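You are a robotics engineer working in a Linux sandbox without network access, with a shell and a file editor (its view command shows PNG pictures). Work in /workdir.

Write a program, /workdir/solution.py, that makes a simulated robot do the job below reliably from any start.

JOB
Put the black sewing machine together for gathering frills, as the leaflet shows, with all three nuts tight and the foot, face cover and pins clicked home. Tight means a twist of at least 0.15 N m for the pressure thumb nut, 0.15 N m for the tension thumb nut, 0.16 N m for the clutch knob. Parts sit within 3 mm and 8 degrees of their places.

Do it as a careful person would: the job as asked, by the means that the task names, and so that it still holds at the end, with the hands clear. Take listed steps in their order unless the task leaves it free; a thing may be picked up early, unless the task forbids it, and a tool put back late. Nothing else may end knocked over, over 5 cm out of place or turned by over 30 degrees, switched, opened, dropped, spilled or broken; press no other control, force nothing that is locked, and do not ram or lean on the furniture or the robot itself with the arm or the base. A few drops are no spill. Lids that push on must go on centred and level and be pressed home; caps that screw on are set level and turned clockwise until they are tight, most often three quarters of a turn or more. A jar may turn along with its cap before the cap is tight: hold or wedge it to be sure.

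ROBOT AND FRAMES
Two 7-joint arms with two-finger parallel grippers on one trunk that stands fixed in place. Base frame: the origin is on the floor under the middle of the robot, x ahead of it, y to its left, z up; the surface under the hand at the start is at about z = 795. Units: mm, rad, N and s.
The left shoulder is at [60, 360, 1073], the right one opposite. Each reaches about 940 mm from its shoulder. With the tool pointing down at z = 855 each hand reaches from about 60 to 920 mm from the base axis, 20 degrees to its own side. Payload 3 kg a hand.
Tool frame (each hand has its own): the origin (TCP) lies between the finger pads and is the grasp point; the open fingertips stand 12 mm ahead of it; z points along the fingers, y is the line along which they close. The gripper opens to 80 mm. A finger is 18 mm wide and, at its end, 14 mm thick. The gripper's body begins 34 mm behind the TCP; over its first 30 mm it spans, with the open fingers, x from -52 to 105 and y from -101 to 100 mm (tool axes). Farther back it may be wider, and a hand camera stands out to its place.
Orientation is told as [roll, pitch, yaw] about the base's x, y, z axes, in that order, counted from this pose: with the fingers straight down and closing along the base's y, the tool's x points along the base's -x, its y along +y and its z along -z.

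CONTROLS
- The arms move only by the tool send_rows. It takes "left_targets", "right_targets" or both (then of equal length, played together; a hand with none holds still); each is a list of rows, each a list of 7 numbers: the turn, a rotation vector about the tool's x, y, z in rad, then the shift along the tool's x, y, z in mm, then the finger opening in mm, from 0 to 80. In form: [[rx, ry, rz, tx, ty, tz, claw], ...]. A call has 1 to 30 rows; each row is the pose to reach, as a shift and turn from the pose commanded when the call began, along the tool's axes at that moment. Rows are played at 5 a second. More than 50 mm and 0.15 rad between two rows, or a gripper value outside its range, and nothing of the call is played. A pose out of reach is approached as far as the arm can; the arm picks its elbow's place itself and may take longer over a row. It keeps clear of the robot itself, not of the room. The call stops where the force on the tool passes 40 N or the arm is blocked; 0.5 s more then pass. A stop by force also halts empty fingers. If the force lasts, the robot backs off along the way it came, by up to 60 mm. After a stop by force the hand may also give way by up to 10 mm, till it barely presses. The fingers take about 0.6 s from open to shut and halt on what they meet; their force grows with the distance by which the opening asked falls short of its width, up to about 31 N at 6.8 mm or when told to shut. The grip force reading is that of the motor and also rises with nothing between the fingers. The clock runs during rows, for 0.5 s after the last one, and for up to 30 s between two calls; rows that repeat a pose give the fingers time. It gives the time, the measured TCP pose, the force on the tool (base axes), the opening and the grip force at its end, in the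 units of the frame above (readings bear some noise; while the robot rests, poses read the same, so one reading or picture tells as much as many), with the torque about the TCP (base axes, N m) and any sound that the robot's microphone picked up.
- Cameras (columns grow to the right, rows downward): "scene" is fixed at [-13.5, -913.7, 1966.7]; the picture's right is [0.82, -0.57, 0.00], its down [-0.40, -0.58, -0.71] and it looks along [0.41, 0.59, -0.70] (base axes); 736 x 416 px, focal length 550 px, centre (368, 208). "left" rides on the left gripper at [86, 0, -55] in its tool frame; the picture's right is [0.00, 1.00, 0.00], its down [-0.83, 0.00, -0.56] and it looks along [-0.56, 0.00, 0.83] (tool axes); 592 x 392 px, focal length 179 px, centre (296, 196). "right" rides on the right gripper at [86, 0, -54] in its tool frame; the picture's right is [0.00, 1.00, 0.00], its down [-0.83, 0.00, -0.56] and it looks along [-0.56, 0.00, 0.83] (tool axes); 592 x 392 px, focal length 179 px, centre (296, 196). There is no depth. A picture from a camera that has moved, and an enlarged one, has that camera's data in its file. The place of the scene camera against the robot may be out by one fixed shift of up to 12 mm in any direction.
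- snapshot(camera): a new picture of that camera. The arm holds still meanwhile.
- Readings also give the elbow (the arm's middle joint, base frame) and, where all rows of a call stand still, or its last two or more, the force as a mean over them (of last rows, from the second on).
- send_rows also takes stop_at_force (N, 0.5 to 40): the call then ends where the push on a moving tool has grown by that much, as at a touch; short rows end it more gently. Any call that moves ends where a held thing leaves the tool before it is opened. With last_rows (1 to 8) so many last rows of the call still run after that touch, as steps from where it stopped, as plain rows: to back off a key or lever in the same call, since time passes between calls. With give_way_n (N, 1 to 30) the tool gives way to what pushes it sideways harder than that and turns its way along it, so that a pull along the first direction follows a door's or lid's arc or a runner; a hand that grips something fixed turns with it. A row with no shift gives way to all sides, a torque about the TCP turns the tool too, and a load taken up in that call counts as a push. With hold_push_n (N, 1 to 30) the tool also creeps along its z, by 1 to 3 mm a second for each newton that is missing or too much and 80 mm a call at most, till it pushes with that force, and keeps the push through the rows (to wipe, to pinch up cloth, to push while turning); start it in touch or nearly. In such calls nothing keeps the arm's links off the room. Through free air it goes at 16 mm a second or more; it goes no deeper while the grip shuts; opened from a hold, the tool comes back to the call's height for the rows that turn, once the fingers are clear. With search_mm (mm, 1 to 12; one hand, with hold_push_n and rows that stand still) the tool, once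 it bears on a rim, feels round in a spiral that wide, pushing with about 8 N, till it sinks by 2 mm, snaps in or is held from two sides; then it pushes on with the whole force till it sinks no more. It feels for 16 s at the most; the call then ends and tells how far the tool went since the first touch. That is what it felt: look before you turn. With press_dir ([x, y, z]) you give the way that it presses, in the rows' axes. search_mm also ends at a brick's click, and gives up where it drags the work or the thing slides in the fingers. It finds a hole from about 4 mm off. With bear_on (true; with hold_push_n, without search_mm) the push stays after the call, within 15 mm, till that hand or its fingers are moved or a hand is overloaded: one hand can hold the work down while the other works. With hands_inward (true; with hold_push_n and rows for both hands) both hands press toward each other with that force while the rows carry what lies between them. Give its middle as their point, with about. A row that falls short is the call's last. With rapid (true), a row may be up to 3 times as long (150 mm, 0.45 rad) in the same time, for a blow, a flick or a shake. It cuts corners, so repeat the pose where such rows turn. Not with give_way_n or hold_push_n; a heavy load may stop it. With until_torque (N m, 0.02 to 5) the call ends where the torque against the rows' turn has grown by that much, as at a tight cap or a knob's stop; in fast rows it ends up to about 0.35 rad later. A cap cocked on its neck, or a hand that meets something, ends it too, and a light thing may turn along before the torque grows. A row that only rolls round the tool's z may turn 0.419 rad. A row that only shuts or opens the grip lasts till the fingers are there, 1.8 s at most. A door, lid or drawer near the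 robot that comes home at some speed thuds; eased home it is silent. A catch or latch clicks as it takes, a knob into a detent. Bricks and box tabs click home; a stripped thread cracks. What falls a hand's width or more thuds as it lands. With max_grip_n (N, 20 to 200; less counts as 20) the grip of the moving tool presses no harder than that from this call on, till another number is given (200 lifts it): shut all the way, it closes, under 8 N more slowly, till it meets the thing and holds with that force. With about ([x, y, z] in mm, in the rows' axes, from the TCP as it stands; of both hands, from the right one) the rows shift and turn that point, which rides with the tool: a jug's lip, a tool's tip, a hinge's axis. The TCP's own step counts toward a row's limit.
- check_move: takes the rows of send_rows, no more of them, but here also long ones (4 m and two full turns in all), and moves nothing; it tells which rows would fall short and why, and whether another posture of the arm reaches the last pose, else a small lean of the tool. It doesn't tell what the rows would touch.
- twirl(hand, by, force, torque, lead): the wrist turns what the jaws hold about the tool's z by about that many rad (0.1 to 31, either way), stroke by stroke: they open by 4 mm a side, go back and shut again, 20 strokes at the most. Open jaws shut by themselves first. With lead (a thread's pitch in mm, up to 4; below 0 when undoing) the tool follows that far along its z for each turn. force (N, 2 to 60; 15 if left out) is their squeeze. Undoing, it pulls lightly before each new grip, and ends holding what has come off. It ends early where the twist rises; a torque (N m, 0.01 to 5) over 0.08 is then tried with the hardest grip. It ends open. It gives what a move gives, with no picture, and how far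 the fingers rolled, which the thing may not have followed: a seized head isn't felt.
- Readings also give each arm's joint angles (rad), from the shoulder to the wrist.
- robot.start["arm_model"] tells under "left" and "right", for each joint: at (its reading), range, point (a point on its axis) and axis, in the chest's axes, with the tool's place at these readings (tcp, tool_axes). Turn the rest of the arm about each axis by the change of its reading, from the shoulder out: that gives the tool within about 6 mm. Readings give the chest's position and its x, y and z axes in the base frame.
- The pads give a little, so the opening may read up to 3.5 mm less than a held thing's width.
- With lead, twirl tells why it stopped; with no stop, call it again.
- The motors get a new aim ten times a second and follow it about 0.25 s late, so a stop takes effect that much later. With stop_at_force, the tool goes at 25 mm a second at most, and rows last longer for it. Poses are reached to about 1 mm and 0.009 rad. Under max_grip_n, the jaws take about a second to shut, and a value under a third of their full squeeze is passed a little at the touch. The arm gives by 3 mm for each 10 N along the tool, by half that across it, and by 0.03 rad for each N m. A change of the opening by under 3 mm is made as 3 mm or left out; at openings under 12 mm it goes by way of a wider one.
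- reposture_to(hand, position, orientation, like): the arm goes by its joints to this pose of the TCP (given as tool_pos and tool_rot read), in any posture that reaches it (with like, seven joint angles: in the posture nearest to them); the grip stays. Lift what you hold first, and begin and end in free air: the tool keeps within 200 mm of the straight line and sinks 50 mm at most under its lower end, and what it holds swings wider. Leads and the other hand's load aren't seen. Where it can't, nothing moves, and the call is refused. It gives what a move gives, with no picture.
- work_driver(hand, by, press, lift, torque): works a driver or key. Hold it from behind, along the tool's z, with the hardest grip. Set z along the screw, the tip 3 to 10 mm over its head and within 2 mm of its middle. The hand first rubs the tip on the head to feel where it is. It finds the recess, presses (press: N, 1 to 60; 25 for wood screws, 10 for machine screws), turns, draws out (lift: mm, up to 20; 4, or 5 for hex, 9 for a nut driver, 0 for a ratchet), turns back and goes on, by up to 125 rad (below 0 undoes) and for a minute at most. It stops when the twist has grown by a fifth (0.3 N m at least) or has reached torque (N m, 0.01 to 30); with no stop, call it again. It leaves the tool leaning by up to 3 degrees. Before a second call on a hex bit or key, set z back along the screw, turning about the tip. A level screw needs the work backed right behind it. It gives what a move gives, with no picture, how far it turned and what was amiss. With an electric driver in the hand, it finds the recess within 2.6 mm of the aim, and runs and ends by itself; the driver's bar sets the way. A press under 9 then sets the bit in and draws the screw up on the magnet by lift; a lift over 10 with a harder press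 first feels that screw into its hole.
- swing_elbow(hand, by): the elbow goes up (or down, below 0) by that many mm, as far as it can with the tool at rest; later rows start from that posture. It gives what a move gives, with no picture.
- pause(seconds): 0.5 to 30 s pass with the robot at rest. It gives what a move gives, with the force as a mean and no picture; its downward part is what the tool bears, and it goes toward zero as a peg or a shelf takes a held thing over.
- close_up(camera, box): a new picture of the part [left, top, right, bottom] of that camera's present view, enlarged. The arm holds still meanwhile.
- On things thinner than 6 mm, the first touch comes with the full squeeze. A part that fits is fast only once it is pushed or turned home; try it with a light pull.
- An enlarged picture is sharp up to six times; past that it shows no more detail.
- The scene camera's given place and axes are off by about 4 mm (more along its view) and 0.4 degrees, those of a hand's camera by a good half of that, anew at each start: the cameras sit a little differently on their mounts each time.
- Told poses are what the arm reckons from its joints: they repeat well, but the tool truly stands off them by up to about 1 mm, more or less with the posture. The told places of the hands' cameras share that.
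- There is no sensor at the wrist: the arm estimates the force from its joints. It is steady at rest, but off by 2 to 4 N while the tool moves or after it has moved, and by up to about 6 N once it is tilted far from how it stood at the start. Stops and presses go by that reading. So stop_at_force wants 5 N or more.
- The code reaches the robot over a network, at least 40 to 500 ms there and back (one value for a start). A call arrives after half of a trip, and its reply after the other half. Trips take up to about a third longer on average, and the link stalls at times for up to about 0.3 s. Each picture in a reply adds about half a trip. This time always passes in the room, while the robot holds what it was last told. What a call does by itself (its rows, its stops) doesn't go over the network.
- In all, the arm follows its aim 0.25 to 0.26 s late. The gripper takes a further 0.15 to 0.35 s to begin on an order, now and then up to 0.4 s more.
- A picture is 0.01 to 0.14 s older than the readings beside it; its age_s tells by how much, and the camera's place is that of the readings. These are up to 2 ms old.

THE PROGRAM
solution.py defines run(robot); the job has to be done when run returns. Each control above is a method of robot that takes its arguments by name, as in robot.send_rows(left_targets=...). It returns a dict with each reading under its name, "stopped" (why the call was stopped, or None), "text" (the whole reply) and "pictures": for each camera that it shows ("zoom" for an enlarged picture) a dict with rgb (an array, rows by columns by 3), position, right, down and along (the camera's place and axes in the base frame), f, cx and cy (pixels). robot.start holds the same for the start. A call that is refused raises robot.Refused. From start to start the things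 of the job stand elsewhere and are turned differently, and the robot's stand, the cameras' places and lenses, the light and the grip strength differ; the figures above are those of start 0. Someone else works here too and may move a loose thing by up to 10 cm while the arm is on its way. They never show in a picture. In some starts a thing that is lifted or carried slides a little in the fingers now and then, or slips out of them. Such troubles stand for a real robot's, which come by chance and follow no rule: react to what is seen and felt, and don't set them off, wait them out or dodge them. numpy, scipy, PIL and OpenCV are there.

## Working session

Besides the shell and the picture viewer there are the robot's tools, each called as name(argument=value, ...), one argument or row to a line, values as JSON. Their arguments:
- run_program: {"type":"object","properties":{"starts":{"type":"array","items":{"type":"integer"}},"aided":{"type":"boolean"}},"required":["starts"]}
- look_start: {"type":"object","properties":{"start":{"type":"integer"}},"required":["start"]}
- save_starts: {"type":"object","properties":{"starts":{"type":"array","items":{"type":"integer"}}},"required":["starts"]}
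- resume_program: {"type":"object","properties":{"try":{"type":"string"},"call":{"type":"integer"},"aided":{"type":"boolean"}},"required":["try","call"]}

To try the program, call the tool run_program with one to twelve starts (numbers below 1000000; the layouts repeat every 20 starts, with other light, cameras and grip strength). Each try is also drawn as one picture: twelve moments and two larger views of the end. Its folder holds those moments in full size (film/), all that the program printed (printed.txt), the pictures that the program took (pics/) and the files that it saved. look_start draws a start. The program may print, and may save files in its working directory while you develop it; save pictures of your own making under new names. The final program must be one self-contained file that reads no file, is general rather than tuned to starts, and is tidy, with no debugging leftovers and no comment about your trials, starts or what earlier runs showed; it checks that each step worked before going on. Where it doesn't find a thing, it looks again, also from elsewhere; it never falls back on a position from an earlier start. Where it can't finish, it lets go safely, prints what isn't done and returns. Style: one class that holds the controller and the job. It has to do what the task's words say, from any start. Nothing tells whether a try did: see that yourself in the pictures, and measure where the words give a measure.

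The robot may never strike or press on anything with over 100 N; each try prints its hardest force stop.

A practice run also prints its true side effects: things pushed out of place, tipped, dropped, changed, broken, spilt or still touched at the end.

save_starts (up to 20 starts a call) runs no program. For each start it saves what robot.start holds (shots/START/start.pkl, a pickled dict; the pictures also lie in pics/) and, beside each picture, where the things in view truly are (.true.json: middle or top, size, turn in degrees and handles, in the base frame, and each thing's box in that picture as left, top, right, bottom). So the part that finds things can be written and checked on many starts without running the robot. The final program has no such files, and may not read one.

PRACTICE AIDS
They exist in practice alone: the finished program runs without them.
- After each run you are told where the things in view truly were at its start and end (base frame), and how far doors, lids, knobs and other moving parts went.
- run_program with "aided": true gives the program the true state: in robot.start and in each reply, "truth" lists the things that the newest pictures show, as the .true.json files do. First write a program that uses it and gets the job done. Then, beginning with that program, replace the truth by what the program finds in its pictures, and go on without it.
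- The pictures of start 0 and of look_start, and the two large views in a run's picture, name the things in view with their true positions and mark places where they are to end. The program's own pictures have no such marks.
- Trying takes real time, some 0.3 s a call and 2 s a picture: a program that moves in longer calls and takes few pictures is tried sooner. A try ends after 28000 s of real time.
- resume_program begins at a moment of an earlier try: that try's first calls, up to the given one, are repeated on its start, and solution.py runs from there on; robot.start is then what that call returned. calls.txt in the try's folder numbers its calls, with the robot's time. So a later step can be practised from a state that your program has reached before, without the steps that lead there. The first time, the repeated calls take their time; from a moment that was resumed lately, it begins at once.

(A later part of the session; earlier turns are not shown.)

```bash
cd /workdir; cat src/c_motion.py src/d_eyes.py
```

```text
class SewingMachineJob:
    """The controller of both arms, their eyes, and the job."""

    def __init__(self, robot):
        self.robot = robot
        self.now = robot.start
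        self.random = np.random.default_rng(0)
        self.arms = {hand: self.read_arm(hand) for hand in HANDS}
        self.claw = {hand: 80.0 for hand in HANDS}
        self.load = {hand: np.zeros((0, 4)) for hand in HANDS}
        self.mount = {hand: np.eye(4) for hand in HANDS}
        self.bias = {hand: np.zeros(7) for hand in HANDS}
        self.lens = {hand: inv(self.tool(hand)) @ camera_pose(self.now["pictures"][hand]) for hand in HANDS}
        self.doubt = {hand: 0 for hand in HANDS}
        self.machine = None
        self.fixed = dict(stand=[box(*spans) for spans in STAND])
        self.parts = {}
        self.tray = None
        self.overviews = []
        self.last_seen = {}
        self.held = {}
        self.done = []
        self.heard = ""
        self.aim = {}
        self.trail = {hand: [] for hand in HANDS}
        self.found = {hand: [PARK] for hand in HANDS}
        self.barred = {hand: np.zeros((0, 7)) for hand in HANDS}
        self.mishaps = {hand: [] for hand in HANDS}
        self.exits = {hand: [] for hand in HANDS}
        self.pinch = {}
        self.shunned = []
        self.refuted = []
        self.doubted = []
        self.taken = {}
        self.resumed = set()

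    # ---------------------------------------------------------------- kinematics

    def read_arm(self, hand):
        """The arm's joints, and balls that cover its links, in the posture of the start."""
        model, chest = self.now["arm_model"][hand], np.array(self.now["chest position"])
        point, axis = model["point"] + chest, unit(model["axis"])
        tool = shift(*(model["tcp"] + chest))
        tool[:3, :3] = Rotation.from_matrix(np.array(model["tool_axes"]).T).as_matrix()
        shoulder, upper, elbow, wrist = point[0], point[2], point[3], point[4]
        forearm = axis[4] * np.sign(axis[4] @ (wrist - elbow))
        inner = axis[5] * (1 if hand == "right" else -1)
        balls = [(0, shoulder - Z * d, 70) for d in (90, 170, 250)]
        balls += [(2, shoulder + axis[1] * d, 62) for d in (-60, 60)]
        balls += [(2, shoulder + (upper - shoulder) * k, 60) for k in (0.3, 0.55, 0.8)]
        balls += [(3, elbow + axis[3] * d, 60) for d in (-55, 0, 55)]
        balls += [(4, wrist - forearm * d, 58) for d in (350, 280, 215)]
        balls += [(5, wrist - forearm * d + inner * 70, 36) for d in (160, 110, 60)]
        balls += [(5, wrist + inner * d, 50) for d in (0, 40, 75)]
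        balls += [(6, apply(tool, (0, 0, z)), 47) for z in (-205, -240)]
        cross = np.array([np.cross(np.eye(3), a) for a in axis])
        link, middle, radius = map(np.array, zip(*balls))
        return dict(at=np.array(model["at"]), limits=np.array(model["range"]).T, point=point, axis=axis,
                    cross=cross, tool=tool, link=link, middle=middle, radius=radius)

    def links(self, hand, q):
        """For each of the postures q, how its eight links stand against the start."""
        arm = self.arms[hand]
        angle = (np.atleast_2d(q) - arm["at"])[..., None, None]
        rot = np.eye(3) + np.sin(angle) * arm["cross"] + (1 - np.cos(angle)) * (arm["cross"] @ arm["cross"])
        links = np.tile(np.eye(4), (len(rot), 8, 1, 1))
        links[:, 1:, :3, :3] = rot
        links[:, 1:, :3, 3] = arm["point"] - (rot @ arm["point"][..., None])[..., 0]
        for i in range(2, 8):
            links[:, i] = links[:, i - 1] @ links[:, i]
        return links

    def solve(self, hand, pose, seeds, rounds=40):
        """Postures near the seeds that put the tool at the pose, and which of them truly do."""
        arm, q = self.arms[hand], np.array(seeds, float, ndmin=2)
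        low, high = arm["limits"]
        for k in range(rounds):
            links = self.links(hand, q)
            tool = links[:, 7] @ arm["tool"]
            axis = (links[:, :7, :3, :3] @ arm["axis"][..., None])[..., 0]
            point = (links[:, :7, :3, :3] @ arm["point"][..., None])[..., 0] + links[:, :7, :3, 3]
            miss = np.c_[(pose[..., :3, 3] - tool[:, :3, 3]) / 300,
                         Rotation.from_matrix(pose[..., :3, :3] @ tool[:, :3, :3].mT).as_rotvec()]
            jacobian = np.concatenate([np.cross(axis, tool[:, None, :3, 3] - point) / 300, axis], 2).mT
            inverse = jacobian.mT @ np.linalg.inv(jacobian @ jacobian.mT + 1e-3 * np.eye(6))
            step = (inverse @ miss[..., None])[..., 0]
            if k < rounds - 4:
                inward = 0.5 * (np.maximum(0, low + 0.45 - q) - np.maximum(0, q - high + 0.45))
                step += inward - (inverse @ jacobian @ inward[..., None])[..., 0]
            q = np.clip(q + step / np.maximum(1, np.abs(step).max(1, keepdims=True) / 0.5), low, high)
        return q, np.abs(miss).max(1) < 0.004

    def joints(self, hand):
        return np.array(self.now[hand + "_joint angles"])

    def screws(self, hand):
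        """For each joint, the twist that the hand gets from a turn of it in the present posture."""
        arm, links = self.arms[hand], self.links(hand, self.joints(hand))[0, :7]
        axis = (links[:, :3, :3] @ arm["axis"][..., None])[..., 0]
        point = (links[:, :3, :3] @ arm["point"][..., None])[..., 0] + links[:, :3, 3]
        return np.c_[axis, np.cross(point, axis)]

    def slant(self, hand):
        """What turns a pose that the arm tells into the true one."""
        return twist(self.bias[hand] @ self.screws(hand))

    def told(self, hand):
        pose = shift(*self.now[hand + "_tool_pos"])
        pose[:3, :3] = Rotation.from_euler("xyz", self.now[hand + "_tool_rot"]).as_matrix()
        return pose @ DOWN

    def tool(self, hand):
        return self.slant(hand) @ self.told(hand)

    # ---------------------------------------------------------------- keeping clear

    def obstacles(self, skip=()):
        boxes = [b for name, boxes in self.fixed.items() if name not in skip for b in boxes]
        return boxes + [self.part_box(part) for name, part in self.parts.items() if name not in skip]

    @contextmanager
    def supposing(self, **changes):
        """For a while, parts stand elsewhere in the map, or with None are gone from it."""
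        parts = self.parts
        self.parts = {name: part for name, part in {**parts, **changes}.items() if part}
        try:
            yield
        finally:
            self.parts = parts

    @staticmethod
    def part_box(part):
        x, y, z = KINDS[part["kind"]]["size"]
        return box((-x, 8 if part["kind"] == "foot" else x), (-y, y), (0, z), part["pose"])

    @staticmethod
    def box_gap(middles, radii, boxes):
        """The least gap between balls (posture, ball, 3) and boxes, for each posture."""
        gap = np.full(len(middles), np.inf)
        for pose, half in boxes:
            out = np.abs((middles - pose[:3, 3]) @ pose[:3, :3]) - half
            apart = np.sqrt((np.maximum(out, 0) ** 2).sum(2)) + np.minimum(out.max(2), 0)
            gap = np.minimum(gap, (apart - radii).min(1))
        return gap

    @staticmethod
    def ball_gap(middles, radii, others, other_radii):
        apart = np.linalg.norm(middles[:, :, None] - others[:, None], axis=3)
        return (apart - radii[:, None] - other_radii).min((1, 2))

    def hand_balls(self, hand, tools, claw=None, fingers=True, load=True):
        """Middles (pose, ball, 3) and radii of the hand and its load at these tool poses."""
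        finger = FINGER + (0, (self.claw[hand] if claw is None else claw) / 2, 0, 0)
        balls = np.vstack([HAND] + [finger, finger * (1, -1, 1, 1)] * fingers + [self.load[hand]] * (fingers and load))
        return spread(tools, balls[:, :3]), balls[:, 3]

    def arm_balls(self, hand, q):
        arm, links = self.arms[hand], self.links(hand, q)
        moved = links[:, arm["link"]]
        middles = (moved[..., :3, :3] @ arm["middle"][..., None])[..., 0] + moved[..., :3, 3]
        return middles, arm["radius"], links[:, 7] @ arm["tool"]

    def gap(self, hand, q, with_hand=True):
        """How far the arm is from the room, the other arm and itself, for each posture."""
        link = self.arms[hand]["link"]
        arm, radii, tools = self.arm_balls(hand, q)
        body, body_radii = self.hand_balls(hand, tools, fingers=with_hand)
        far, far_radii, far_tool = self.arm_balls(other(hand), self.joints(other(hand)) if with_hand else PARK)
        far_body, far_body_radii = self.hand_balls(other(hand), far_tool)
        far = np.hstack([far, far_body[:, ::3]])
        far_radii = np.r_[far_radii + 25 * (link > 0), far_body_radii[::3] + 40]
        outer = np.hstack([arm[:, link >= 5], body]), np.r_[radii[link >= 5], body_radii]
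        fore = (link == 4) | (link == 5) & (radii < 40)
        gaps = [self.box_gap(arm[:, link > 2], radii[link > 2], self.obstacles()),
                self.ball_gap(*outer, arm[:, link <= 2], radii[link <= 2] + 30),
                self.ball_gap(body[:, :len(HAND) - 2], body_radii[:len(HAND) - 2], arm[:, fore], radii[fore]),
                self.ball_gap(np.hstack([arm, body[:, ::3]]), np.r_[radii, body_radii[::3]], far, far_radii),
                self.box_gap(body, body_radii, self.obstacles() if with_hand else self.fixed["stand"])]
        barred = (np.abs(np.atleast_2d(q)[:, None] - self.barred[hand]).max(2) < 0.2).any(1)
        return np.where(barred, -1, np.min(gaps, axis=0))

    def inland(self, hand, q):
        """How far the tool is inside the table's front and left edges, for each posture."""
        x, y, _ = (inv(self.machine) @ self.links(hand, q)[:, 7] @ self.arms[hand]["tool"])[:, :3, 3].T
        return np.minimum(x - TABLE_FRONT, TABLE_LEFT - y)

    def hand_gap(self, hand, way, claw=None, skip=()):
        """How close the hand comes to anything on its way; its fingers may touch the things to skip."""
        poses = way[:1] + [p for a, b in zip(way, way[1:]) for p in self.between(a, b, 15, 0.3)]
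        fingers = self.box_gap(*self.hand_balls(hand, poses, claw, load=False), self.obstacles(skip))
        return min(fingers.min(), self.box_gap(*self.hand_balls(hand, poses, fingers=False), self.obstacles()).min())

    # ---------------------------------------------------------------- planning

    def seeds(self, count):
        return USUAL + self.random.uniform(-1, 1, (count, 7)) * (1.8, 1.2, 1.8, 0.7, 2.4, 1.2, 2.6)

    def posture(self, hand, poses, wide=False):
        """The best posture at the first pose from which the arm can run through the others, and its cost."""
        low, high = self.arms[hand]["limits"]
        start, found = self.joints(hand), np.array(self.found[hand])
        tools = self.links(hand, found)[:, 7] @ self.arms[hand]["tool"]
        alike = np.linalg.norm((tools - poses[0]) * (100, 100, 100, 1), axis=(1, 2)).argsort()[:4]
        seeds = [start, found[alike], self.seeds(32)] + [self.random.uniform(low, high, (300, 7))] * wide
        first, good = self.solve(hand, poses[0], np.vstack(seeds))
        first = q = first[good]
        gap, room = np.full(len(q), np.inf), np.full(len(q), np.inf)
        for pose in [poses[0]] + [p for a, b in zip(poses, poses[1:]) for p in self.between(a, b, 60, 0.5)]:
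            if len(q):
                q, good = self.solve(hand, pose, q, 7)
                gap = np.minimum(gap, np.where(good, self.gap(hand, q, with_hand=False), -np.inf))
                room = np.minimum(room, np.minimum(q - low, high - q).min(1))
        cost = (0.25 * np.linalg.norm((first - start) * (1, 1, 1, 1, 0.7, 0.7, 0.4), axis=1)
                + 0.3 * np.linalg.norm((first - USUAL) * (0.8, 1, 0.8, 0, 0.8, 0, 0.2), axis=1)
                + np.maximum(0, 60 - gap) / 15 + np.maximum(0, 14 - gap) + 8 * np.maximum(0, 0.3 - room)
                + 3 * (first[:, 5] < 0.15))
        cost[(gap < 0) | (room < 0.05)] = np.inf
        if not np.isfinite(cost).any():
            return None, np.inf
        self.found[hand] = self.found[hand][-600:] + [first[cost.argmin()]]
        return first[cost.argmin()], cost.min()

    def slack(self, hand, poses):
        """By how much the stretched arm is longer than it needs to be, for each pose of the tool."""
        x, y, z, _ = (inv(poses) @ np.r_[self.arms[hand]["point"][0], 1]).T
        return 716 - np.hypot(np.hypot(x, y) - 88, z + 210)

    def choose(self, hand, ways, claw=None, skip=(), need=0.6):
        """Of several ways (lists of tool poses) the best one that is clear, as cost, way and first posture."""
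        gaps = np.array([self.hand_gap(hand, way, claw, skip) if self.slack(hand, way).min() > 0 else -np.inf for way in ways])
        best = np.inf, None, None
        for wide in (False, True):
            for k in np.argsort(-gaps)[:40]:
                misses = [untwist(inv(pose) @ ways[k][1 % len(ways[k])]) for pose in self.mishaps[hand]]
                tight = max(0, 20 - gaps[k]) / 6 + 4 * sum(np.abs(miss / (0.4, 0.4, 0.4, 60, 60, 110)).max() < 1 for miss in misses)
                if gaps[k] >= need and tight + 1.2 < best[0]:
                    q, cost = self.posture(hand, ways[k], wide)
                    if cost + tight < best[0]:
                        best = cost + tight, ways[k], q
            if best[0] < 6:
                break
        return best

    @staticmethod
    def between(a, b, step, angle):
        """Poses on the straight way from a to b, b included."""
        way = untwist(inv(a) @ b)
        count = int(max(1, np.ceil(np.linalg.norm(way[3:]) / step), np.ceil(np.linalg.norm(way[:3]) / angle)))
        return [a @ twist(way * k / count) for k in range(1, count + 1)]

    def route(self, hand, goal, over_table):
        """Postures that lead to the goal with straight runs of the joints clear of everything."""
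        def gap(q):
            return np.minimum(self.gap(hand, q), self.inland(hand, q) - 10) if over_table else self.gap(hand, q)

        start = self.joints(hand)
        ends = gap([start, goal])

        def free(a, b):
            q = np.linspace(a, b, int(np.abs(b - a).max() / 0.04) + 2)
            need = [end - 3 + 50 * np.maximum(0, np.abs(q - at).max(1) - 0.1) for end, at in zip(ends, (start, goal))]
            need = np.minimum(20, np.min(need, axis=0))
            return all((gap(q[k::4]) >= need[k::4]).all() for k in (2, 0, 1, 3) if len(q) > k)

        def drawn(q, back, height):
            tool = self.links(hand, q)[0, 7] @ self.arms[hand]["tool"] @ shift(z=-back)
            moved, good = self.solve(hand, shift(z=max(0, height - tool[2, 3])) @ tool, q, 15)
            return moved[0] if good[0] else q

        def shortest(path):
            if len(path) < 3:
                return path
            far = next(k for k in range(len(path) - 1, 0, -1) if k == 1 or free(path[0], path[k]))
            return path[:1] + shortest(path[far:])

        def tightened(path):
            for k in [*range(1, len(path) - 1)] * 3:
< truncated lines 280-367 >
...  raise RuntimeError(f"the {hand} arm was stopped on its way")
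            self.aim[hand] = pose
            if np.abs(self.joints(hand) - a).max() > 0.5 and not (last and np.abs(b - a).max() <= 1e-6):
                self.bar(hand, a)
                return False
        return True

    def bar(self, hand, q):
        """Keeps later plans away from a posture that the arm did not take as asked."""
        if np.abs(q - PARK).max() > 0.25:
            self.barred[hand] = np.vstack([self.barred[hand][-7:], q])

    def mishap(self, hand, what):
        """Ends the present attempt, and lets later plans prefer other poses of this hand."""
        self.mishaps[hand] = self.mishaps[hand][-5:] + [self.tool(hand)]
        self.bar(hand, (self.trail[hand] or [PARK])[-1])
        raise RuntimeError(f"the {hand} hand {what}")

    def withdraw(self, hand):
        """Backs the hand out of a tight place by the way that it came in, without turning it."""
        while self.exits[hand]:
            place = self.exits[hand].pop()[:3, 3]
            if not any(self.slide(hand, place - self.tool(hand)[:3, 3], step, stop_at_force=25) for step in (8, 3)):
                raise RuntimeError(f"the {hand} hand is caught")

    def may_go(self, hand, pose, need=10):
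        """Whether the tool can go straight to the pose and keep so far from everything."""
        q = self.joints(hand)
        for between in self.between(self.tool(hand), pose, 25, 0.3):
            q, good = self.solve(hand, between, q, 8)
            if not good[0] or self.gap(hand, q)[0] < need or self.slack(hand, between) < 0:
                return False
        return True

    def park(self, hand):
        if np.abs(self.joints(hand) - PARK).max() > 0.3 and not self.travel(hand, PARK):
            raise RuntimeError(f"the {hand} arm has no free way back")

    def play(self, hand, rows, **options):
        """Sends rows (turn and shift) and keeps track of the pose that the arm is told to hold."""
        here = self.aim.get(hand, self.told(hand))
        targets = [[*map(float, row), self.claw[hand]] for row in rows]
        stopped = self.call("send_rows", hand, **{hand + "_targets": targets}, **options)["stopped"]
        way = np.array(rows[-1], float)
        if "out of reach" in self.now["text"] and np.linalg.norm((here @ twist(way) - self.told(hand))[:3, 3]) > 4:
            self.mishap(hand, "fell short")
        if stopped and "row's line" in stopped and way[3:].any():
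            way *= (inv(here) @ self.told(hand))[:3, 3] @ way[3:] / (way[3:] @ way[3:])
        elif stopped or "hold_push_n" in options:
            return not stopped
        self.aim[hand] = here @ twist(way)
        return not stopped

    def move(self, hand, pose, step=30, **options):
        """Moves the tool straight to the pose; tells whether it got there without a stop."""
        here = self.aim.get(hand, self.told(hand))
        rows = [untwist(inv(here) @ p) for p in self.between(here, inv(self.slant(hand)) @ pose, step, 0.12)]
        return self.play(hand, rows[:30], **options) and (len(rows) <= 30 or self.move(hand, pose, step, **options))

    def slide(self, hand, vector, step=30, **options):
        """Shifts the tool by the vector, in rows of so many mm; tells whether it got there without a stop."""
        return self.move(hand, shift(*vector) @ self.slant(hand) @ self.aim.get(hand, self.told(hand)), step, **options)

    def reach(self, hand, pose, step=30, **options):
        """Moves the tool to the pose and takes out what it then misses by."""
        if not self.move(hand, pose, step, **options):
            self.mishap(hand, "met something")
        miss = untwist(inv(self.tool(hand)) @ pose)
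        size = np.linalg.norm(miss * (50, 50, 50, 1, 1, 1))
        if size > 5:
            self.mishap(hand, "fell short")
        if size > 0.25:
            self.play(hand, [miss])

    def press(self, hand, way, force, rows=10, circle=0, **options):
        """Presses along the way with this force for so many rows, in which the tool may go round a level circle."""
        axes = self.tool(hand)[:3, :3]
        shifts = np.vstack([rim(circle, 0, rows - 1)[:, :3], 0 * Z]) @ axes
        self.play(hand, np.c_[0 * shifts, shifts], hold_push_n=force, press_dir=(way @ axes).tolist(), **options)

    def grip(self, hand, claw):
        """Sets the opening of the fingers, which may first have to come off the table; gives what it then is."""
        self.claw[hand] = float(claw)
        if not self.play(hand, np.zeros((2, 6))):
            self.slide(hand, -self.tool(hand)[:3, 2])
            self.play(hand, np.zeros((2, 6)))
        return self.now[hand + "_opening"]

    # ---------------------------------------------------------------- seeing

    def shoot(self, hand, point, span):
        """An enlarged picture that is so many mm high round the point."""
        whole = self.robot.start["pictures"][hand]
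        middle = np.array([whole["cx"], whole["cy"]])
        local = apply(inv(self.eye(hand)), point)
        half = middle * np.clip(whole["f"] * span / 2 / local[2] / middle[1], 1 / 6, 1)
        centre = np.clip(middle + whole["f"] * local[:2] / local[2], half, 2 * middle - half)
        zoom = self.robot.close_up(camera=hand, box=[*map(float, centre - half), *map(float, centre + half)])
        zoom = zoom["pictures"]["zoom"]
        view = dict(hand=hand, rgb=np.asarray(zoom["rgb"], np.float32), told=camera_pose(zoom), f=zoom["f"],
                    screws=self.screws(hand), centre=np.array([zoom["cx"], zoom["cy"]]) - 0.5)
        return dict(self.corrected(view), point=point, span=span, change=np.ones(view["rgb"].shape[:2], np.float32))

    def corrected(self, view):
        hand = view["hand"]
        return dict(view, pose=twist(self.bias[hand] @ view["screws"]) @ view["told"] @ self.mount[hand])

    def eye(self, hand):
        return self.tool(hand) @ self.lens[hand] @ self.mount[hand]

    def face(self, hand, point, offsets, rolls=range(0, 360, 45)):
        """Brings the camera to the first of these offsets from the point that it can take, looking at it."""
        for offset in offsets:
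            along = -unit(offset)
            right = unit(np.cross(along, X + Z))
            camera = shift(*np.add(point, offset))
            camera[:3, :3] = np.c_[right, np.cross(along, right), along]
            ways = [[camera @ turn(Z, roll) @ turn(X, -15) @ inv(self.lens[hand])] for roll in rolls]
            cost, _, q = self.choose(hand, ways, need=20)
            if cost < 8 and self.travel(hand, q):
                return True
        return False

    @staticmethod
    def gilding(points, middles):
        """1 where these points of the bed lie on one of the diamonds, else 0."""
        x, y = np.moveaxis(np.abs(points[..., None, :2] - middles[:, :2]), -1, 0)
        return ((np.abs(x + y - 5.1) < 1.7) | (np.hypot(x, y - 8.1) < 1.6)).any(-1).astype(np.float32)

    def match_bed(self, views):
        """The machine's pose that best fits the black bed's front edge and its diamonds, and the score."""
        origin = shift(-80, 0, 0)
        points = plane(origin, (40, 210), 2)
        off_bed = (points[..., 0] < -89) | (np.abs(points[..., 1]) > 180)
        pattern = cv2.GaussianBlur(0.6 * off_bed + 1.5 * self.gilding(points, DIAMONDS), (0, 0), 0.8)
        best = 0, None
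        for yaw in range(-10, 11):
            frame = shift(460, 150, BED_HEIGHT) @ turn(Z, yaw)
            points = plane(frame, (260, 620), 2)
            seen = np.fmax.reduce([yellowness(sample(view, points)) for view in views])
            seen = np.nan_to_num(seen, nan=np.nanmean(seen) / 2)
            match = cv2.matchTemplate(seen, pattern.astype(np.float32), cv2.TM_CCOEFF_NORMED)
            if match.max() > best[0]:
                corner = np.unravel_index(match.argmax(), match.shape)
                frame[:3, 3] = points[tuple(np.add(corner, np.array(pattern.shape) // 2))]
                best = match.max(), frame @ inv(origin)
        return best

    def find_diamonds(self, view):
        """The diamonds that the view shows, as their places on the bed and their pixels."""
        middle = shift(0, 48, 0)
        rows = cv2.GaussianBlur(self.gilding(plane(middle, (80, 140), 1), DIAMONDS), (0, 0), 1)
        seen = np.nan_to_num(np.clip(yellowness(sample(view, plane(self.machine @ middle, (104, 164), 1))), 0, 80))
        match = cv2.matchTemplate(seen - cv2.blur(seen, (15, 15)), rows, cv2.TM_CCORR)
        match *= 1 - (plane(np.eye(4), (24, 24), 1) ** 2).sum(-1) / 1000
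        bed = self.machine @ shift(*np.subtract(np.unravel_index(match.argmax(), match.shape), 24))
        mark = cv2.GaussianBlur(self.gilding(plane(np.eye(4), (8, 8), 1 / 3), np.zeros((1, 3))), (0, 0), 1.5)
        found = []
        for diamond in DIAMONDS:
            seen = yellowness(sample(view, plane(bed @ shift(*diamond), (14, 14), 1 / 3)))
            if not seen.std() > 4:
                continue
            match = cv2.matchTemplate(seen, mark, cv2.TM_CCOEFF_NORMED)
            i, j = np.unravel_index(match.argmax(), match.shape)
            if match[i, j] > 0.78 and 0 < min(i, j) and max(i, j) < len(match) - 1:
                peak = [k + (a - c) / (2 * (a - 2 * b + c)) for k, (a, b, c) in
                        ((i, match[i - 1:i + 2, j]), (j, match[i, j - 1:j + 2]))]
                offset = np.r_[(np.array(peak) - len(match) // 2) / 3, 0]
                found.append([*diamond, *project(view, apply(bed, diamond + offset))])
        return np.array(found)

    def adjust(self, sightings):
        """Fits the machine's pose, the cameras' seats and the joints' zeros to the diamonds seen.

        Gives how far each sighting then misses.
        """
        guess = self.machine
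        scatter = np.tile(np.repeat([0.004, 2.0, 0.0012], (3, 3, 7)), 2)

        def misses(x):
            self.machine = guess @ twist([0, 0, *x[:4]])
            for hand, own in zip(HANDS, x[4:].reshape(2, 13)):
                self.mount[hand], self.bias[hand] = twist(own[:6]), own[6:]
            out = []
            for view, found in sightings:
                view, points = self.corrected(view), apply(self.machine, found[:, :3])
                out.append((project(view, points) - found[:, 3:]) * apply(inv(view["pose"]), points)[:, 2:] / view["f"])
            return out

        def weighted(x):
            return np.concatenate([x[4:] / scatter, [(guess[2, 3] + x[3] - BED_HEIGHT) / 2]]
                                  + [miss.ravel() / 0.06 / np.sqrt(len(miss)) for miss in misses(x)])

        fit = least_squares(weighted, np.zeros(30), loss="soft_l1", x_scale="jac")
        return np.array([np.median(np.linalg.norm(miss, axis=1)) for miss in misses(fit.x)])

    def find_machine(self):
        """Finds the machine roughly, from high above."""
        self.fixed["unknown"] = [box((200, 1500), (-1500, 1500), (0, 1045))]
        views = []
        for x, y in ((480, -30), (480, 330), (400, 150), (600, 450), (600, 150), (600, -150)):
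            hand = HANDS[y < 200]
            if self.face(hand, (x, y, BED_HEIGHT), [(-40, 0, 520), (-120, 0, 480)]):
                views.append(self.shoot(hand, (x, y, BED_HEIGHT), 560))
            if len(views) > 1:
                score, self.machine = self.match_bed(views)
                if score > 0.5:
                    break
        else:
            raise RuntimeError("the machine was not found")
        del self.fixed["unknown"]
        self.fixed["leaflet"] = [box((70, 460), (-690, -70), (TABLE, 210), self.machine)]
        self.set_furniture()

    def set_furniture(self):
        self.fixed["machine"] = [box(*spans, self.machine) for spans in MACHINE]
        self.fixed["room"] = [box(*spans, self.machine) for spans in ROOM]

    def calibrate(self):
        """Looks at the bed's diamonds from many sides with each hand, and fits machine and hands to them."""
        sightings = []
        for hand, side in (("left", 1), ("right", -1)):
            looks = [((-30, 0, 250), (0, 180)), ((-70, 30 * side, 250), (90, -90)), ((-130, 0, 270), (180, 135, 225)),
                     ((-170, 0, 150), range(0, 360, 45)), ((-70, 170 * side, 160), range(0, 360, 45)),
                     ((70, 150, 280) if side > 0 else (60, -40, 370), (0, 90, 180, 270))]
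            for offset, rolls in looks:
                point = apply(self.machine, (-71 + 50 * (offset[0] > 0), 48, 0))
                if self.face(hand, point, [offset, np.multiply(offset, 1.3)], rolls):
                    first = all(view["hand"] != hand for view, _ in sightings)
                    view = self.shoot(hand, point, 280 if first else 190)
                    found = self.find_diamonds(view)
                    if len(found) > 4:
                        sightings.append((view, found))
                        misses = self.adjust(sightings)
                        if misses.max() > 1.5:
                            sightings.pop(misses.argmax())
        if len(sightings) < 3:
            raise RuntimeError("the machine's bed is not seen well enough")
        self.adjust(sightings)
        self.doubt = {hand: max(0, 4 - sum(view["hand"] == hand for view, _ in sightings)) for hand in HANDS}
        self.set_furniture()

    def find_leaflet(self):
        """Finds the leaflet, which stands in the arms' way, by its white margin."""
        point = apply(self.machine, (200, -420, 40))
        if self.face("right", point, [(-260, 0, 430), (-330, 0, 400), (-330, 120, 400)]):
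            score, pose = self.match_leaflet([self.shoot("right", point, 700)])
            if score > 0.3:
                self.fixed["leaflet"] = [box((0, 40), (-216, 216), (0, 308), pose @ LEAFLET_SLOPE),
                                         box((130, 300), (-216, 216), (0, 200), pose)]

    def match_leaflet(self, views):
        edges = outline([(305, -213), (0, -213), (0, 213), (305, 213), (305, -213)], 0, 30)
        inside, outside = (apply(LEAFLET_SLOPE @ turn(Y, -90), edges[:, :3] + k * edges[:, 3:]) for k in (4, -8))
        papers = [self.tint(cv2.blur(view["rgb"], (3, 3)), "steel") * np.minimum(1, view["rgb"][..., 1] / 120)
                  for view in views]
        pose = self.machine @ shift(190, -390, TABLE)
        for step in (6, 1.5):
            places = plane(pose, (25 * step, 30 * step), step).reshape(-1, 1, 3)
            tries = []
            for yaw in np.arange(-20, 21) * step / 3:
                spin = pose[:3, :3] @ turn(Z, yaw)[:3, :3]
                score = sum(np.nan_to_num(sample(view, places + inside @ spin.T, paper)
                                          - sample(view, places + outside @ spin.T, paper)).mean(1)
                            for view, paper in zip(views, papers))
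                tries.append((score.max(), score.argmax(), yaw))
            score, place, yaw = max(tries)
            pose = pose @ turn(Z, yaw)
            pose[:3, 3] = places[place, 0]
        return score, pose
```

```bash
cd /workdir; sed -n 278,370p src/c_motion.py
```

```text
        def tightened(path):
            for k in [*range(1, len(path) - 1)] * 3:
                a, b, c = path[k - 1:k + 2]
                pulled = (b + share * (toward - b) for share in (0.6, 0.3) for toward in ((a + c) / 2, a, c))
                path[k] = next((q for q in pulled if free(a, q) and free(q, c)), b)
            return shortest(path)

        if free(start, goal):
            return [start, goal]
        trees = [[[start]], [[goal]]]
        low, high = self.arms[hand]["limits"] + np.array([[0.1], [-0.1]])
        aims = [drawn(q, 0, 1130) for q in (start, goal, (start + goal) / 2)] + [PARK]
        near = [drawn(q, back, 0) for back in (50, 120) for q in (goal, start, (start + goal) / 2)] * (hand in self.held)
        first = near + aims + self.trail[hand][::-1] + aims
        for k in range(300 if over_table else 900):
            scatter = min(1.2, 0.15 + k / 200)
            aim = first[k] if k < len(first) else np.clip(aims[k % 4] + self.random.normal(0, scatter, 7), low, high)
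            if gap(aim)[0] < 20:
                continue
            joined = []
            for tree in trees:
                closest = sorted(tree, key=lambda path: np.linalg.norm(path[-1] - aim))[:2]
                path = next((path for path in closest if free(path[-1], aim)), None)
                if path:
                    tree.append(path + [aim])
                    joined.append(tree[-1])
            if len(joined) == 2:
                path = shortest(joined[0] + joined[1][-2::-1])
                return tightened(path) if hand in self.held else path
        return None

    # ---------------------------------------------------------------- moving

    def call(self, control, hand, **arguments):
        self.aim.pop(hand, None)
        if control != "send_rows":
            arguments["hand"] = hand
        self.now = getattr(self.robot, control)(**arguments)
        self.heard += str(self.now.get("heard", ""))
        if hand in self.held and self.now[hand + "_opening"] < self.pinch[hand] - 3.5:
            self.let_go(hand, None)
            self.grip(hand, self.pinch[hand] + 5)
            raise RuntimeError("it slipped out of the fingers")
        return self.now

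    def plain(self, hand, a, b):
        """Whether reposture_to will run the joints straight from a to b."""
        tools = self.links(hand, np.linspace(a, b, 9))[:, 7] @ self.arms[hand]["tool"]
        places = tools[:, :3, 3]
        upright = (tools[:, :3, :3] @ tools[0, 2, :3])[:, 2].min() > np.cos(np.radians(16))
        return (np.linalg.norm(places - np.linspace(places[0], places[-1], 9), axis=1).max() < 120
                and places[:, 2].min() > places[[0, -1], 2].min() - 30 and np.abs(b - a)[:6].max() < 1.6
                and (upright or not len(self.load[hand])))

    def travel(self, hand, goal):
        """Takes the arm to the posture through free air, with the other arm out of the way."""
        self.withdraw(hand)
        if goal is not PARK:
            self.park(other(hand))
        for _ in range(4):
            path = hand in self.held and self.route(hand, goal, True) or self.route(hand, goal, False)
            if path is None:
                return False
            self.trail[hand] = [] if goal is PARK else (self.trail[hand] + path)[-12:]
            if all(self.run_joints(hand, a, b, b is goal) for a, b in zip(path, path[1:])):
                return True
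        return False

    def run_joints(self, hand, a, b, last):
        """Runs the joints straight from a to b, piece by piece; tells whether the arm followed."""
        longest = np.inf
        while (rest := np.abs(b - a).max()) > 1e-6:
            share = next(k for k in min(1, longest / rest) * 0.85 ** np.arange(40) if self.plain(hand, a, a + (b - a) * k))
            q = a + (b - a) * share
            pose = self.links(hand, q)[0, 7] @ self.arms[hand]["tool"]
            try:
                self.call("reposture_to", hand, position=pose[:3, 3].tolist(),
                          orientation=roll_pitch_yaw(pose @ DOWN), like=q.tolist())
            except self.robot.Refused:
                if share * rest > 0.4:
                    longest = 0.7 * share * rest
                    continue
                if not self.may_go(hand, pose, min(10, self.gap(hand, [a, q]).min() - 5)):
                    self.bar(hand, q)
                    return False
                self.move(hand, self.slant(hand) @ pose, 15)
            a = q
            if self.now["stopped"]:
                self.bar(hand, a)
                raise RuntimeError(f"the {hand} arm was stopped on its way")
            self.aim[hand] = pose
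            if np.abs(self.joints(hand) - a).max() > 0.5 and not (last and np.abs(b - a).max() <= 1e-6):
                self.bar(hand, a)
```

```bash
cd /workdir; cat src/e_parts.py
```

```text
    @staticmethod
    def blotch(view, pose):
        """How many mm a pixel of the view covers at the pose."""
        return np.linalg.norm(pose[:3, 3] - view["pose"][:3, 3]) / view["f"]

    def scan(self, view, kind, frame, half):
        """The places within so far of the frame's origin where the view looks most like a part of this kind."""
        model, lying = KINDS[kind], "around" in KINDS[kind]
        level = (model["face"] if lying else model["edges"][0])[0, 2]
        reach = np.hypot(*model["size"][:2]) + 9 * lying
        step = max(0.5, 0.9 * self.blotch(view, frame), reach / 60)
        points = plane(frame @ shift(z=level), np.add(half, reach + step), step)
        border = round(reach / step) + 1
        rows, columns = np.array(points.shape[:2]) - 2 * border

        def mean(image, places, weights=None):
            """For each place of the part, the mean of the image at these points of it."""
            corners = np.round(apply(spin, places[:, :3])[:, :2] / step).astype(int) + border
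            weights = np.ones(len(places), np.float32) if weights is None else weights
            return sum(image[i:i + rows, j:j + columns] * w for (i, j), w in zip(corners, weights)).real / len(places)

        if lying:
            odd = np.nan_to_num(sample(view, points, self.oddness(view, frame)))
        else:
            edges, seen = np.vstack([e for e in model["edges"] if abs(e[0, 2] - level) < 2]), sample(view, points)
            gx, gy = (np.nan_to_num(cv2.Sobel(vivid(seen), cv2.CV_32F, *d)) for d in ((0, 1), (1, 0)))
            field = ((gx + 1j * gy) ** 2).sum(2) / ((gx ** 2 + gy ** 2).sum(2) + 25)
            tint = np.nan_to_num(self.tint(seen, model["colour"]) * sample(view, points, view["change"])).astype(np.float32)
        period = model.get("period", 0)
        best, best_yaw = np.zeros((rows, columns), np.float32), np.zeros((rows, columns))
        for yaw in np.arange(0, period or 1, np.clip(150 * step / reach, 5 * lying, 10) if period else 1):
            spin = turn(Z, yaw)
            if lying:
                score = mean(odd, model["face"][::2]) - mean(odd, model["around"][::2])
            else:
                across = (apply(spin, edges[:, 3:]) @ (1, -1j, 0)).astype(np.complex64)
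                score = mean(field, edges, across ** 2) * (0.3 + 0.7 * mean(tint, model["face"][::2]))
            best_yaw[score > best] = yaw
            best = np.maximum(best, score)
        peaks = np.argwhere((best == ndimage.maximum_filter(best, int(20 / step))) & (best > (0.45 if lying else 0.15)))
        peaks = sorted(map(tuple, peaks), key=lambda peak: -best[peak])
        return [(best[peak], frame @ shift(*(np.array(peak) - (rows // 2, columns // 2)) * step) @ turn(Z, best_yaw[peak]))
                for peak in peaks[:40 if lying else 16 if "of" in model else 6]]

    def on_bed(self, pose):
        return pose[2, 3] > self.machine[2, 3] - 20

    def oddness(self, view, pose):
        """From 0 to 1, how much each pixel stands out from the ground at the pose: new, and on the table not wood."""
        if self.on_bed(pose):
            return view["change"]
        hue = -np.diff(np.log(cv2.GaussianBlur(view["rgb"], (0, 0), max(0.5, 0.7 / self.blotch(view, pose))) + 10), axis=2)
        wood = np.median(hue[hue.sum(2) >= min(0.45, hue.sum(2).max())], axis=0)
        return np.clip(np.linalg.norm((hue - wood) / np.float32((0.16, 0.3)), axis=2) - 0.25, 0, view["change"])

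    @staticmethod
    def tint(rgb, colour):
        """From 0 to 1, how well these pixels fit the colour."""
        red, green, blue = np.moveaxis(rgb + 8, -1, 0)
        grey = np.clip((blue / red - 0.62) / 0.16, 0, 1)
        if colour == "brass":
            yellow = np.clip((green - blue) / red / 0.15 - 1.6, 0, 1) * np.clip((green / red - 0.62) / 0.1, 0, 1)
            return np.maximum(yellow, np.clip((green - 230) / 20, 0, 1))
        if colour == "red":
            return np.clip((0.68 - green / red) / 0.08, 0, 1) * np.clip((blue / green - 0.75) / 0.1, 0, 1)
        if colour == "bright":
            return grey * np.clip((green - 50) / 30, 0, 1)
        return grey * np.clip((200 - green) / 40, 0, 1) if colour == "black" else grey

    def contrasts(self, view, kind, poses):
        """The change of colour across and along each of the part's edge points, for each of the poses."""
        edges, reach, out = np.vstack(KINDS[kind]["edges"]), max(0.3, self.blotch(view, poses[0])), []
        for way in (edges[:, 3:], np.cross(Z, edges[:, 3:])):
            a, b = (vivid(sample(view, spread(poses, edges[:, :3] + side * way))) for side in (-reach, reach))
            out.append(np.nan_to_num(((a - b) ** 2).sum(2)))
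        return out

    def likeness(self, view, kind, poses):
        """For each of the poses, how well the part fits the view, up to 1."""
        model, poses = KINDS[kind], np.reshape(poses, (-1, 4, 4))
        if "around" in model:
            odd = self.oddness(view, poses[0])
            face, around = (np.nan_to_num(sample(view, spread(poses, model[points][:, :3]), odd), nan=unseen).mean(1)
                            for points, unseen in (("face", 0), ("around", 1)))
            return face - around
        across, along = self.contrasts(view, kind, poses)
        return ((across - along) / (across + along + 1.2)).mean(1)

    def settle(self, view, kind, pose):
        """The pose nearby at which the part fits the view best, and how well, from 0 to 1."""
        model = KINDS[kind]
        swing = 1 / max(model["size"][:2])
        freedoms = [np.r_[0, 0, 0, X], np.r_[0, 0, 0, Y]] + [np.r_[swing * Z, 0, 0, 0]] * ("period" in model)
        steps = np.stack(np.meshgrid(*[(0, -1, 1, -2, 2)] * len(freedoms)), -1).reshape(-1, len(freedoms)) @ freedoms
        for size in np.array([1, 1, 0.5, 0.25, 0.1]) * max(0.8 if "around" in model else 0.4, self.blotch(view, pose)):
            poses = pose @ np.array([twist(step * size) for step in steps])
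            if "around" in model:
                pose = poses[self.likeness(view, kind, poses).argmax()]
            else:
                across, along = self.contrasts(view, kind, poses)
                pose = poses[(across ** 0.25 - 0.5 * along ** 0.25).sum(1).argmax()]
        if "around" in model:
            return 0.8 * self.likeness(view, kind, pose)[0], pose
        tint = np.nan_to_num(self.tint(sample(view, spread([pose], model["face"][:, :3])), model["colour"]))
        return self.likeness(view, kind, pose)[0] * (0.3 + 0.7 * tint.mean()), pose

    def ground(self, kind, point):
        """The frame at about the point in which a part of this kind would stand: on the bed, tray or table."""
        x, y, z = apply(inv(self.machine), point)
        if z > -20:
            return self.machine @ shift(x, y, 0)
        on_stand = "tray" in KINDS[kind]
        on_tray = on_stand if self.tray is None else (np.abs(apply(inv(self.tray), point)[:2]) < (95, 57)).all()
        return self.machine @ shift(x, y, TABLE + on_tray * (TRAY_HEIGHT if on_stand else TRAY_FLOOR))

    def in_sight(self, eye, pose):
        """Whether the place is on the table, with nothing fixed or fitted between it and the camera."""
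        x, y, _ = apply(inv(self.machine), pose[:3, 3])
        ray = np.linspace(pose[:3, 3] + 8 * Z, eye[:3, 3], 60)
        return TABLE_FRONT < x and y > -690 and self.box_gap(ray[None], 0, self.obstacles([*self.loose(), "tray"]))[0] > 4

    def identify(self, view, point, kinds):
        """The part, of one of these kinds, that the view shows at the point. Clear edges count more than a patch."""
        found = [(0, dict(score=0))]
        for kind in kinds:
            for _, pose in self.scan(view, kind, self.ground(kind, point), (14, 14))[:1]:
                score, pose = self.settle(view, kind, pose)
                weight = 1.5 if kind == "wheel" else 1.3 if score > 0.58 and "edges" in KINDS[kind] else 1
                found.append((-weight * score, dict(kind=kind, pose=pose, score=score)))
        return min(found, key=cheapest)[1]

    def loose(self):
        return {name: part for name, part in self.parts.items() if name not in self.done}

    def known(self, point):
        """The name of the loose part that is known to stand at the point."""
        return next((name for name, part in self.loose().items()
                     if self.box_gap(np.r_[point[:2], part["pose"][2, 3] + 1][None, None], 0, [self.part_box(part)]) < 3), None)

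    def note(self, part):
        """Enters a sighting, unless there are better ones of its place or kind, or it is faint and has failed twice."""
        kind, place = part["kind"], part["pose"][:3, 3]
        rival = self.known(place)
        if rival and self.parts[rival]["score"] > part["score"] - 0.3 * (self.parts[rival]["kind"] == "wheel"):
            return
        failures = sum(false["kind"] == kind and np.linalg.norm(false["pose"][:3, 3] - place) < 10 for false in self.refuted)
        if failures > (5 if part["score"] > 0.7 else 1):
            return
        self.parts.pop(rival, None)
        names = [name for name in NAMES if NAMES[name] == KINDS[kind].get("of", kind) and name not in self.done]
        name = min(names, key=lambda name: self.parts[name]["score"] if name in self.parts else 0, default=None)
        former = self.parts.get(name, dict(kind=kind, score=0))
        if name and former["score"] < part["score"] and ("of" in KINDS[former["kind"]] or "of" not in KINDS[kind]):
            self.parts[name] = part

    def examine(self, view, lost=None):
        """Looks closely at all in this view of the table that may be a part.

        A lost part is also looked for on the bed and lying on its side. That counts less where no earlier view shows
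        it to be new, and so does a mere patch on the bed, which mirrors things.
        """
        kinds, zooms, seen = LOOSE + (toppled(lost) if lost else []), [], []
        own = [kind for kind in kinds if lost and KINDS[kind].get("of", kind) == NAMES[lost]]
        fields = [(kind, self.ground(kind, view["point"]), (0.7 * view["span"],) * 2) for kind in kinds]
        fields += [(kind, self.machine, (85, 176)) for kind in own]
        hints = [(score + (kind == "wheel" and score > 0.4), pose) for kind, frame, half in fields
                 for score, pose in self.scan(view, kind, frame, half) if score > 0.3 and self.in_sight(view["pose"], pose)]
        for _, pose in sorted(hints, key=lambda hint: -hint[0]):
            place, name = pose[:3, 3], self.known(pose[:3, 3])
            if name and self.parts[name]["score"] > 0.6 or any(np.linalg.norm(place - p) < 18 for p in seen):
                continue
            seen.append(place)
            zoom = next((z for z in zooms if (np.abs(project(z, place) - z["rgb"].shape[1::-1] * np.array(0.5)) < 90).all()), None)
            if zoom is None:
                zoom = self.shoot(view["hand"], place, 170)
                zoom["change"] = np.nan_to_num(sample(view, rays(zoom), view["change"]), nan=1)
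                zooms.append(zoom)
            part = self.identify(zoom, place, own if self.on_bed(pose) else kinds)
            if part["score"] > 0.42 and self.in_sight(view["pose"], part["pose"]):
                model = KINDS[part["kind"]]
                doubt = 0.2 * (view["change"].all() and (self.on_bed(pose) or "of" in model))
                if part["score"] > 0.42 + doubt and not (lost and self.over_seat(lost, part["pose"])):
                    self.note(dict(part, score=part["score"] - doubt - 0.15 * (self.on_bed(pose) and "around" in model)))

    def over_seat(self, name, pose):
        """Whether the part, at this pose, is on its seat or right before it."""
        x, y, z = apply(inv(self.seat(name)), pose[:3, 3])
        return np.hypot(x, y) < 20 and -20 < z < STEPS[name]["meets"] + 60

    def homeward(self, hand, point):
        """The level direction from the point to the arm's shoulder."""
        return unit((self.arms[hand]["point"][0] - point) * (1, 1, 0))

    def look_over(self, hand, point, height=430, slant=0, lost=None):
        """Looks down on the table round the point and enters the parts in the map; gives the view, if it gets one."""
        offsets = [height * Z + self.homeward(hand, point) * (slant + d) for d in (0, 50, 100, 150, -slant)]
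        if not self.face(hand, point, offsets):
            return None
        view = dict(self.shoot(hand, point, height), posture=self.trail[hand][-1])
        self.examine(view, lost)
        return view

    def survey(self):
        """Maps the parts, and keeps the views, with the parts blotted out, to tell later what is new."""
        views = [self.look_over(hand, apply(self.machine, (x, y, TABLE)))
                 for k, (hand, x, y) in enumerate(SURVEY + SECOND_SURVEY)
                 if k < len(SURVEY) or any(name not in self.parts for name in NAMES if NAMES[name] != "pin")]
        self.overviews = [view for view in views if view]
        for view in self.overviews:
            for pose, half in map(self.part_box, self.parts.values()):
                radius = (np.linalg.norm(half) + 4) / self.blotch(view, pose)
                cv2.circle(view["rgb"], np.clip(project(view, pose[:3, 3]), -999, 9999).astype(int), int(radius), (0, 0, 255), -1)
        self.place_tray()

    def look_round(self, name):
        """Takes the survey's views again, beginning where the part was last, till it is among what is new in one.

        A faint sighting counts only after some more looks have shown nothing better.
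        """
        last = self.last_seen.get(name, self.machine)[:3, 3]
        for k, before in enumerate(sorted(self.overviews, key=lambda view: np.linalg.norm(view["point"] - last))):
            if self.travel(before["hand"], before["posture"]):
                view = self.shoot(before["hand"], before["point"], before["span"])
                self.examine(dict(view, change=change(view, before)), name)
            if name in self.parts and self.parts[name]["score"] > 0.66 - 0.05 * k:
                break
        self.place_tray()

    def place_tray(self):
        """Places the tray, and the pins that stand in it, by the felts and the washer."""
        if not all(name in self.parts for name in ("felt 1", "felt 2")):
            return
        a, b = (self.parts[name]["pose"][:3, 3] for name in ("felt 1", "felt 2"))
        if abs(np.linalg.norm(a - b) - 55) > 4:
            return
        ahead = self.parts["washer"]["pose"][:3, 3] - a if self.tray is None and "washer" in self.parts else None
        ahead = -Y if ahead is None and self.tray is None else self.tray[:3, 0] if ahead is None else ahead
        x, y, _ = (a - b) * np.sign((a - b) @ ahead)
        self.tray = shift(*(a + b) / 2) @ turn(Z, np.degrees(np.arctan2(y, x))) @ shift(37.5, -30, 0)
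        self.fixed["tray"] = [box((-95, 95), (-57, 57), (-TRAY_HEIGHT, -6), self.tray)]
        self.fixed["cups"] = [box((x - 8, x + 8), (22, 38), (-6, 20), self.tray) for x in (35, 71)]
        for name, x in (("pin 1", 35), ("pin 2", 71)):
            if name not in self.taken:
                self.parts[name] = placed("pin", self.tray @ shift(x, 30, -7))
```

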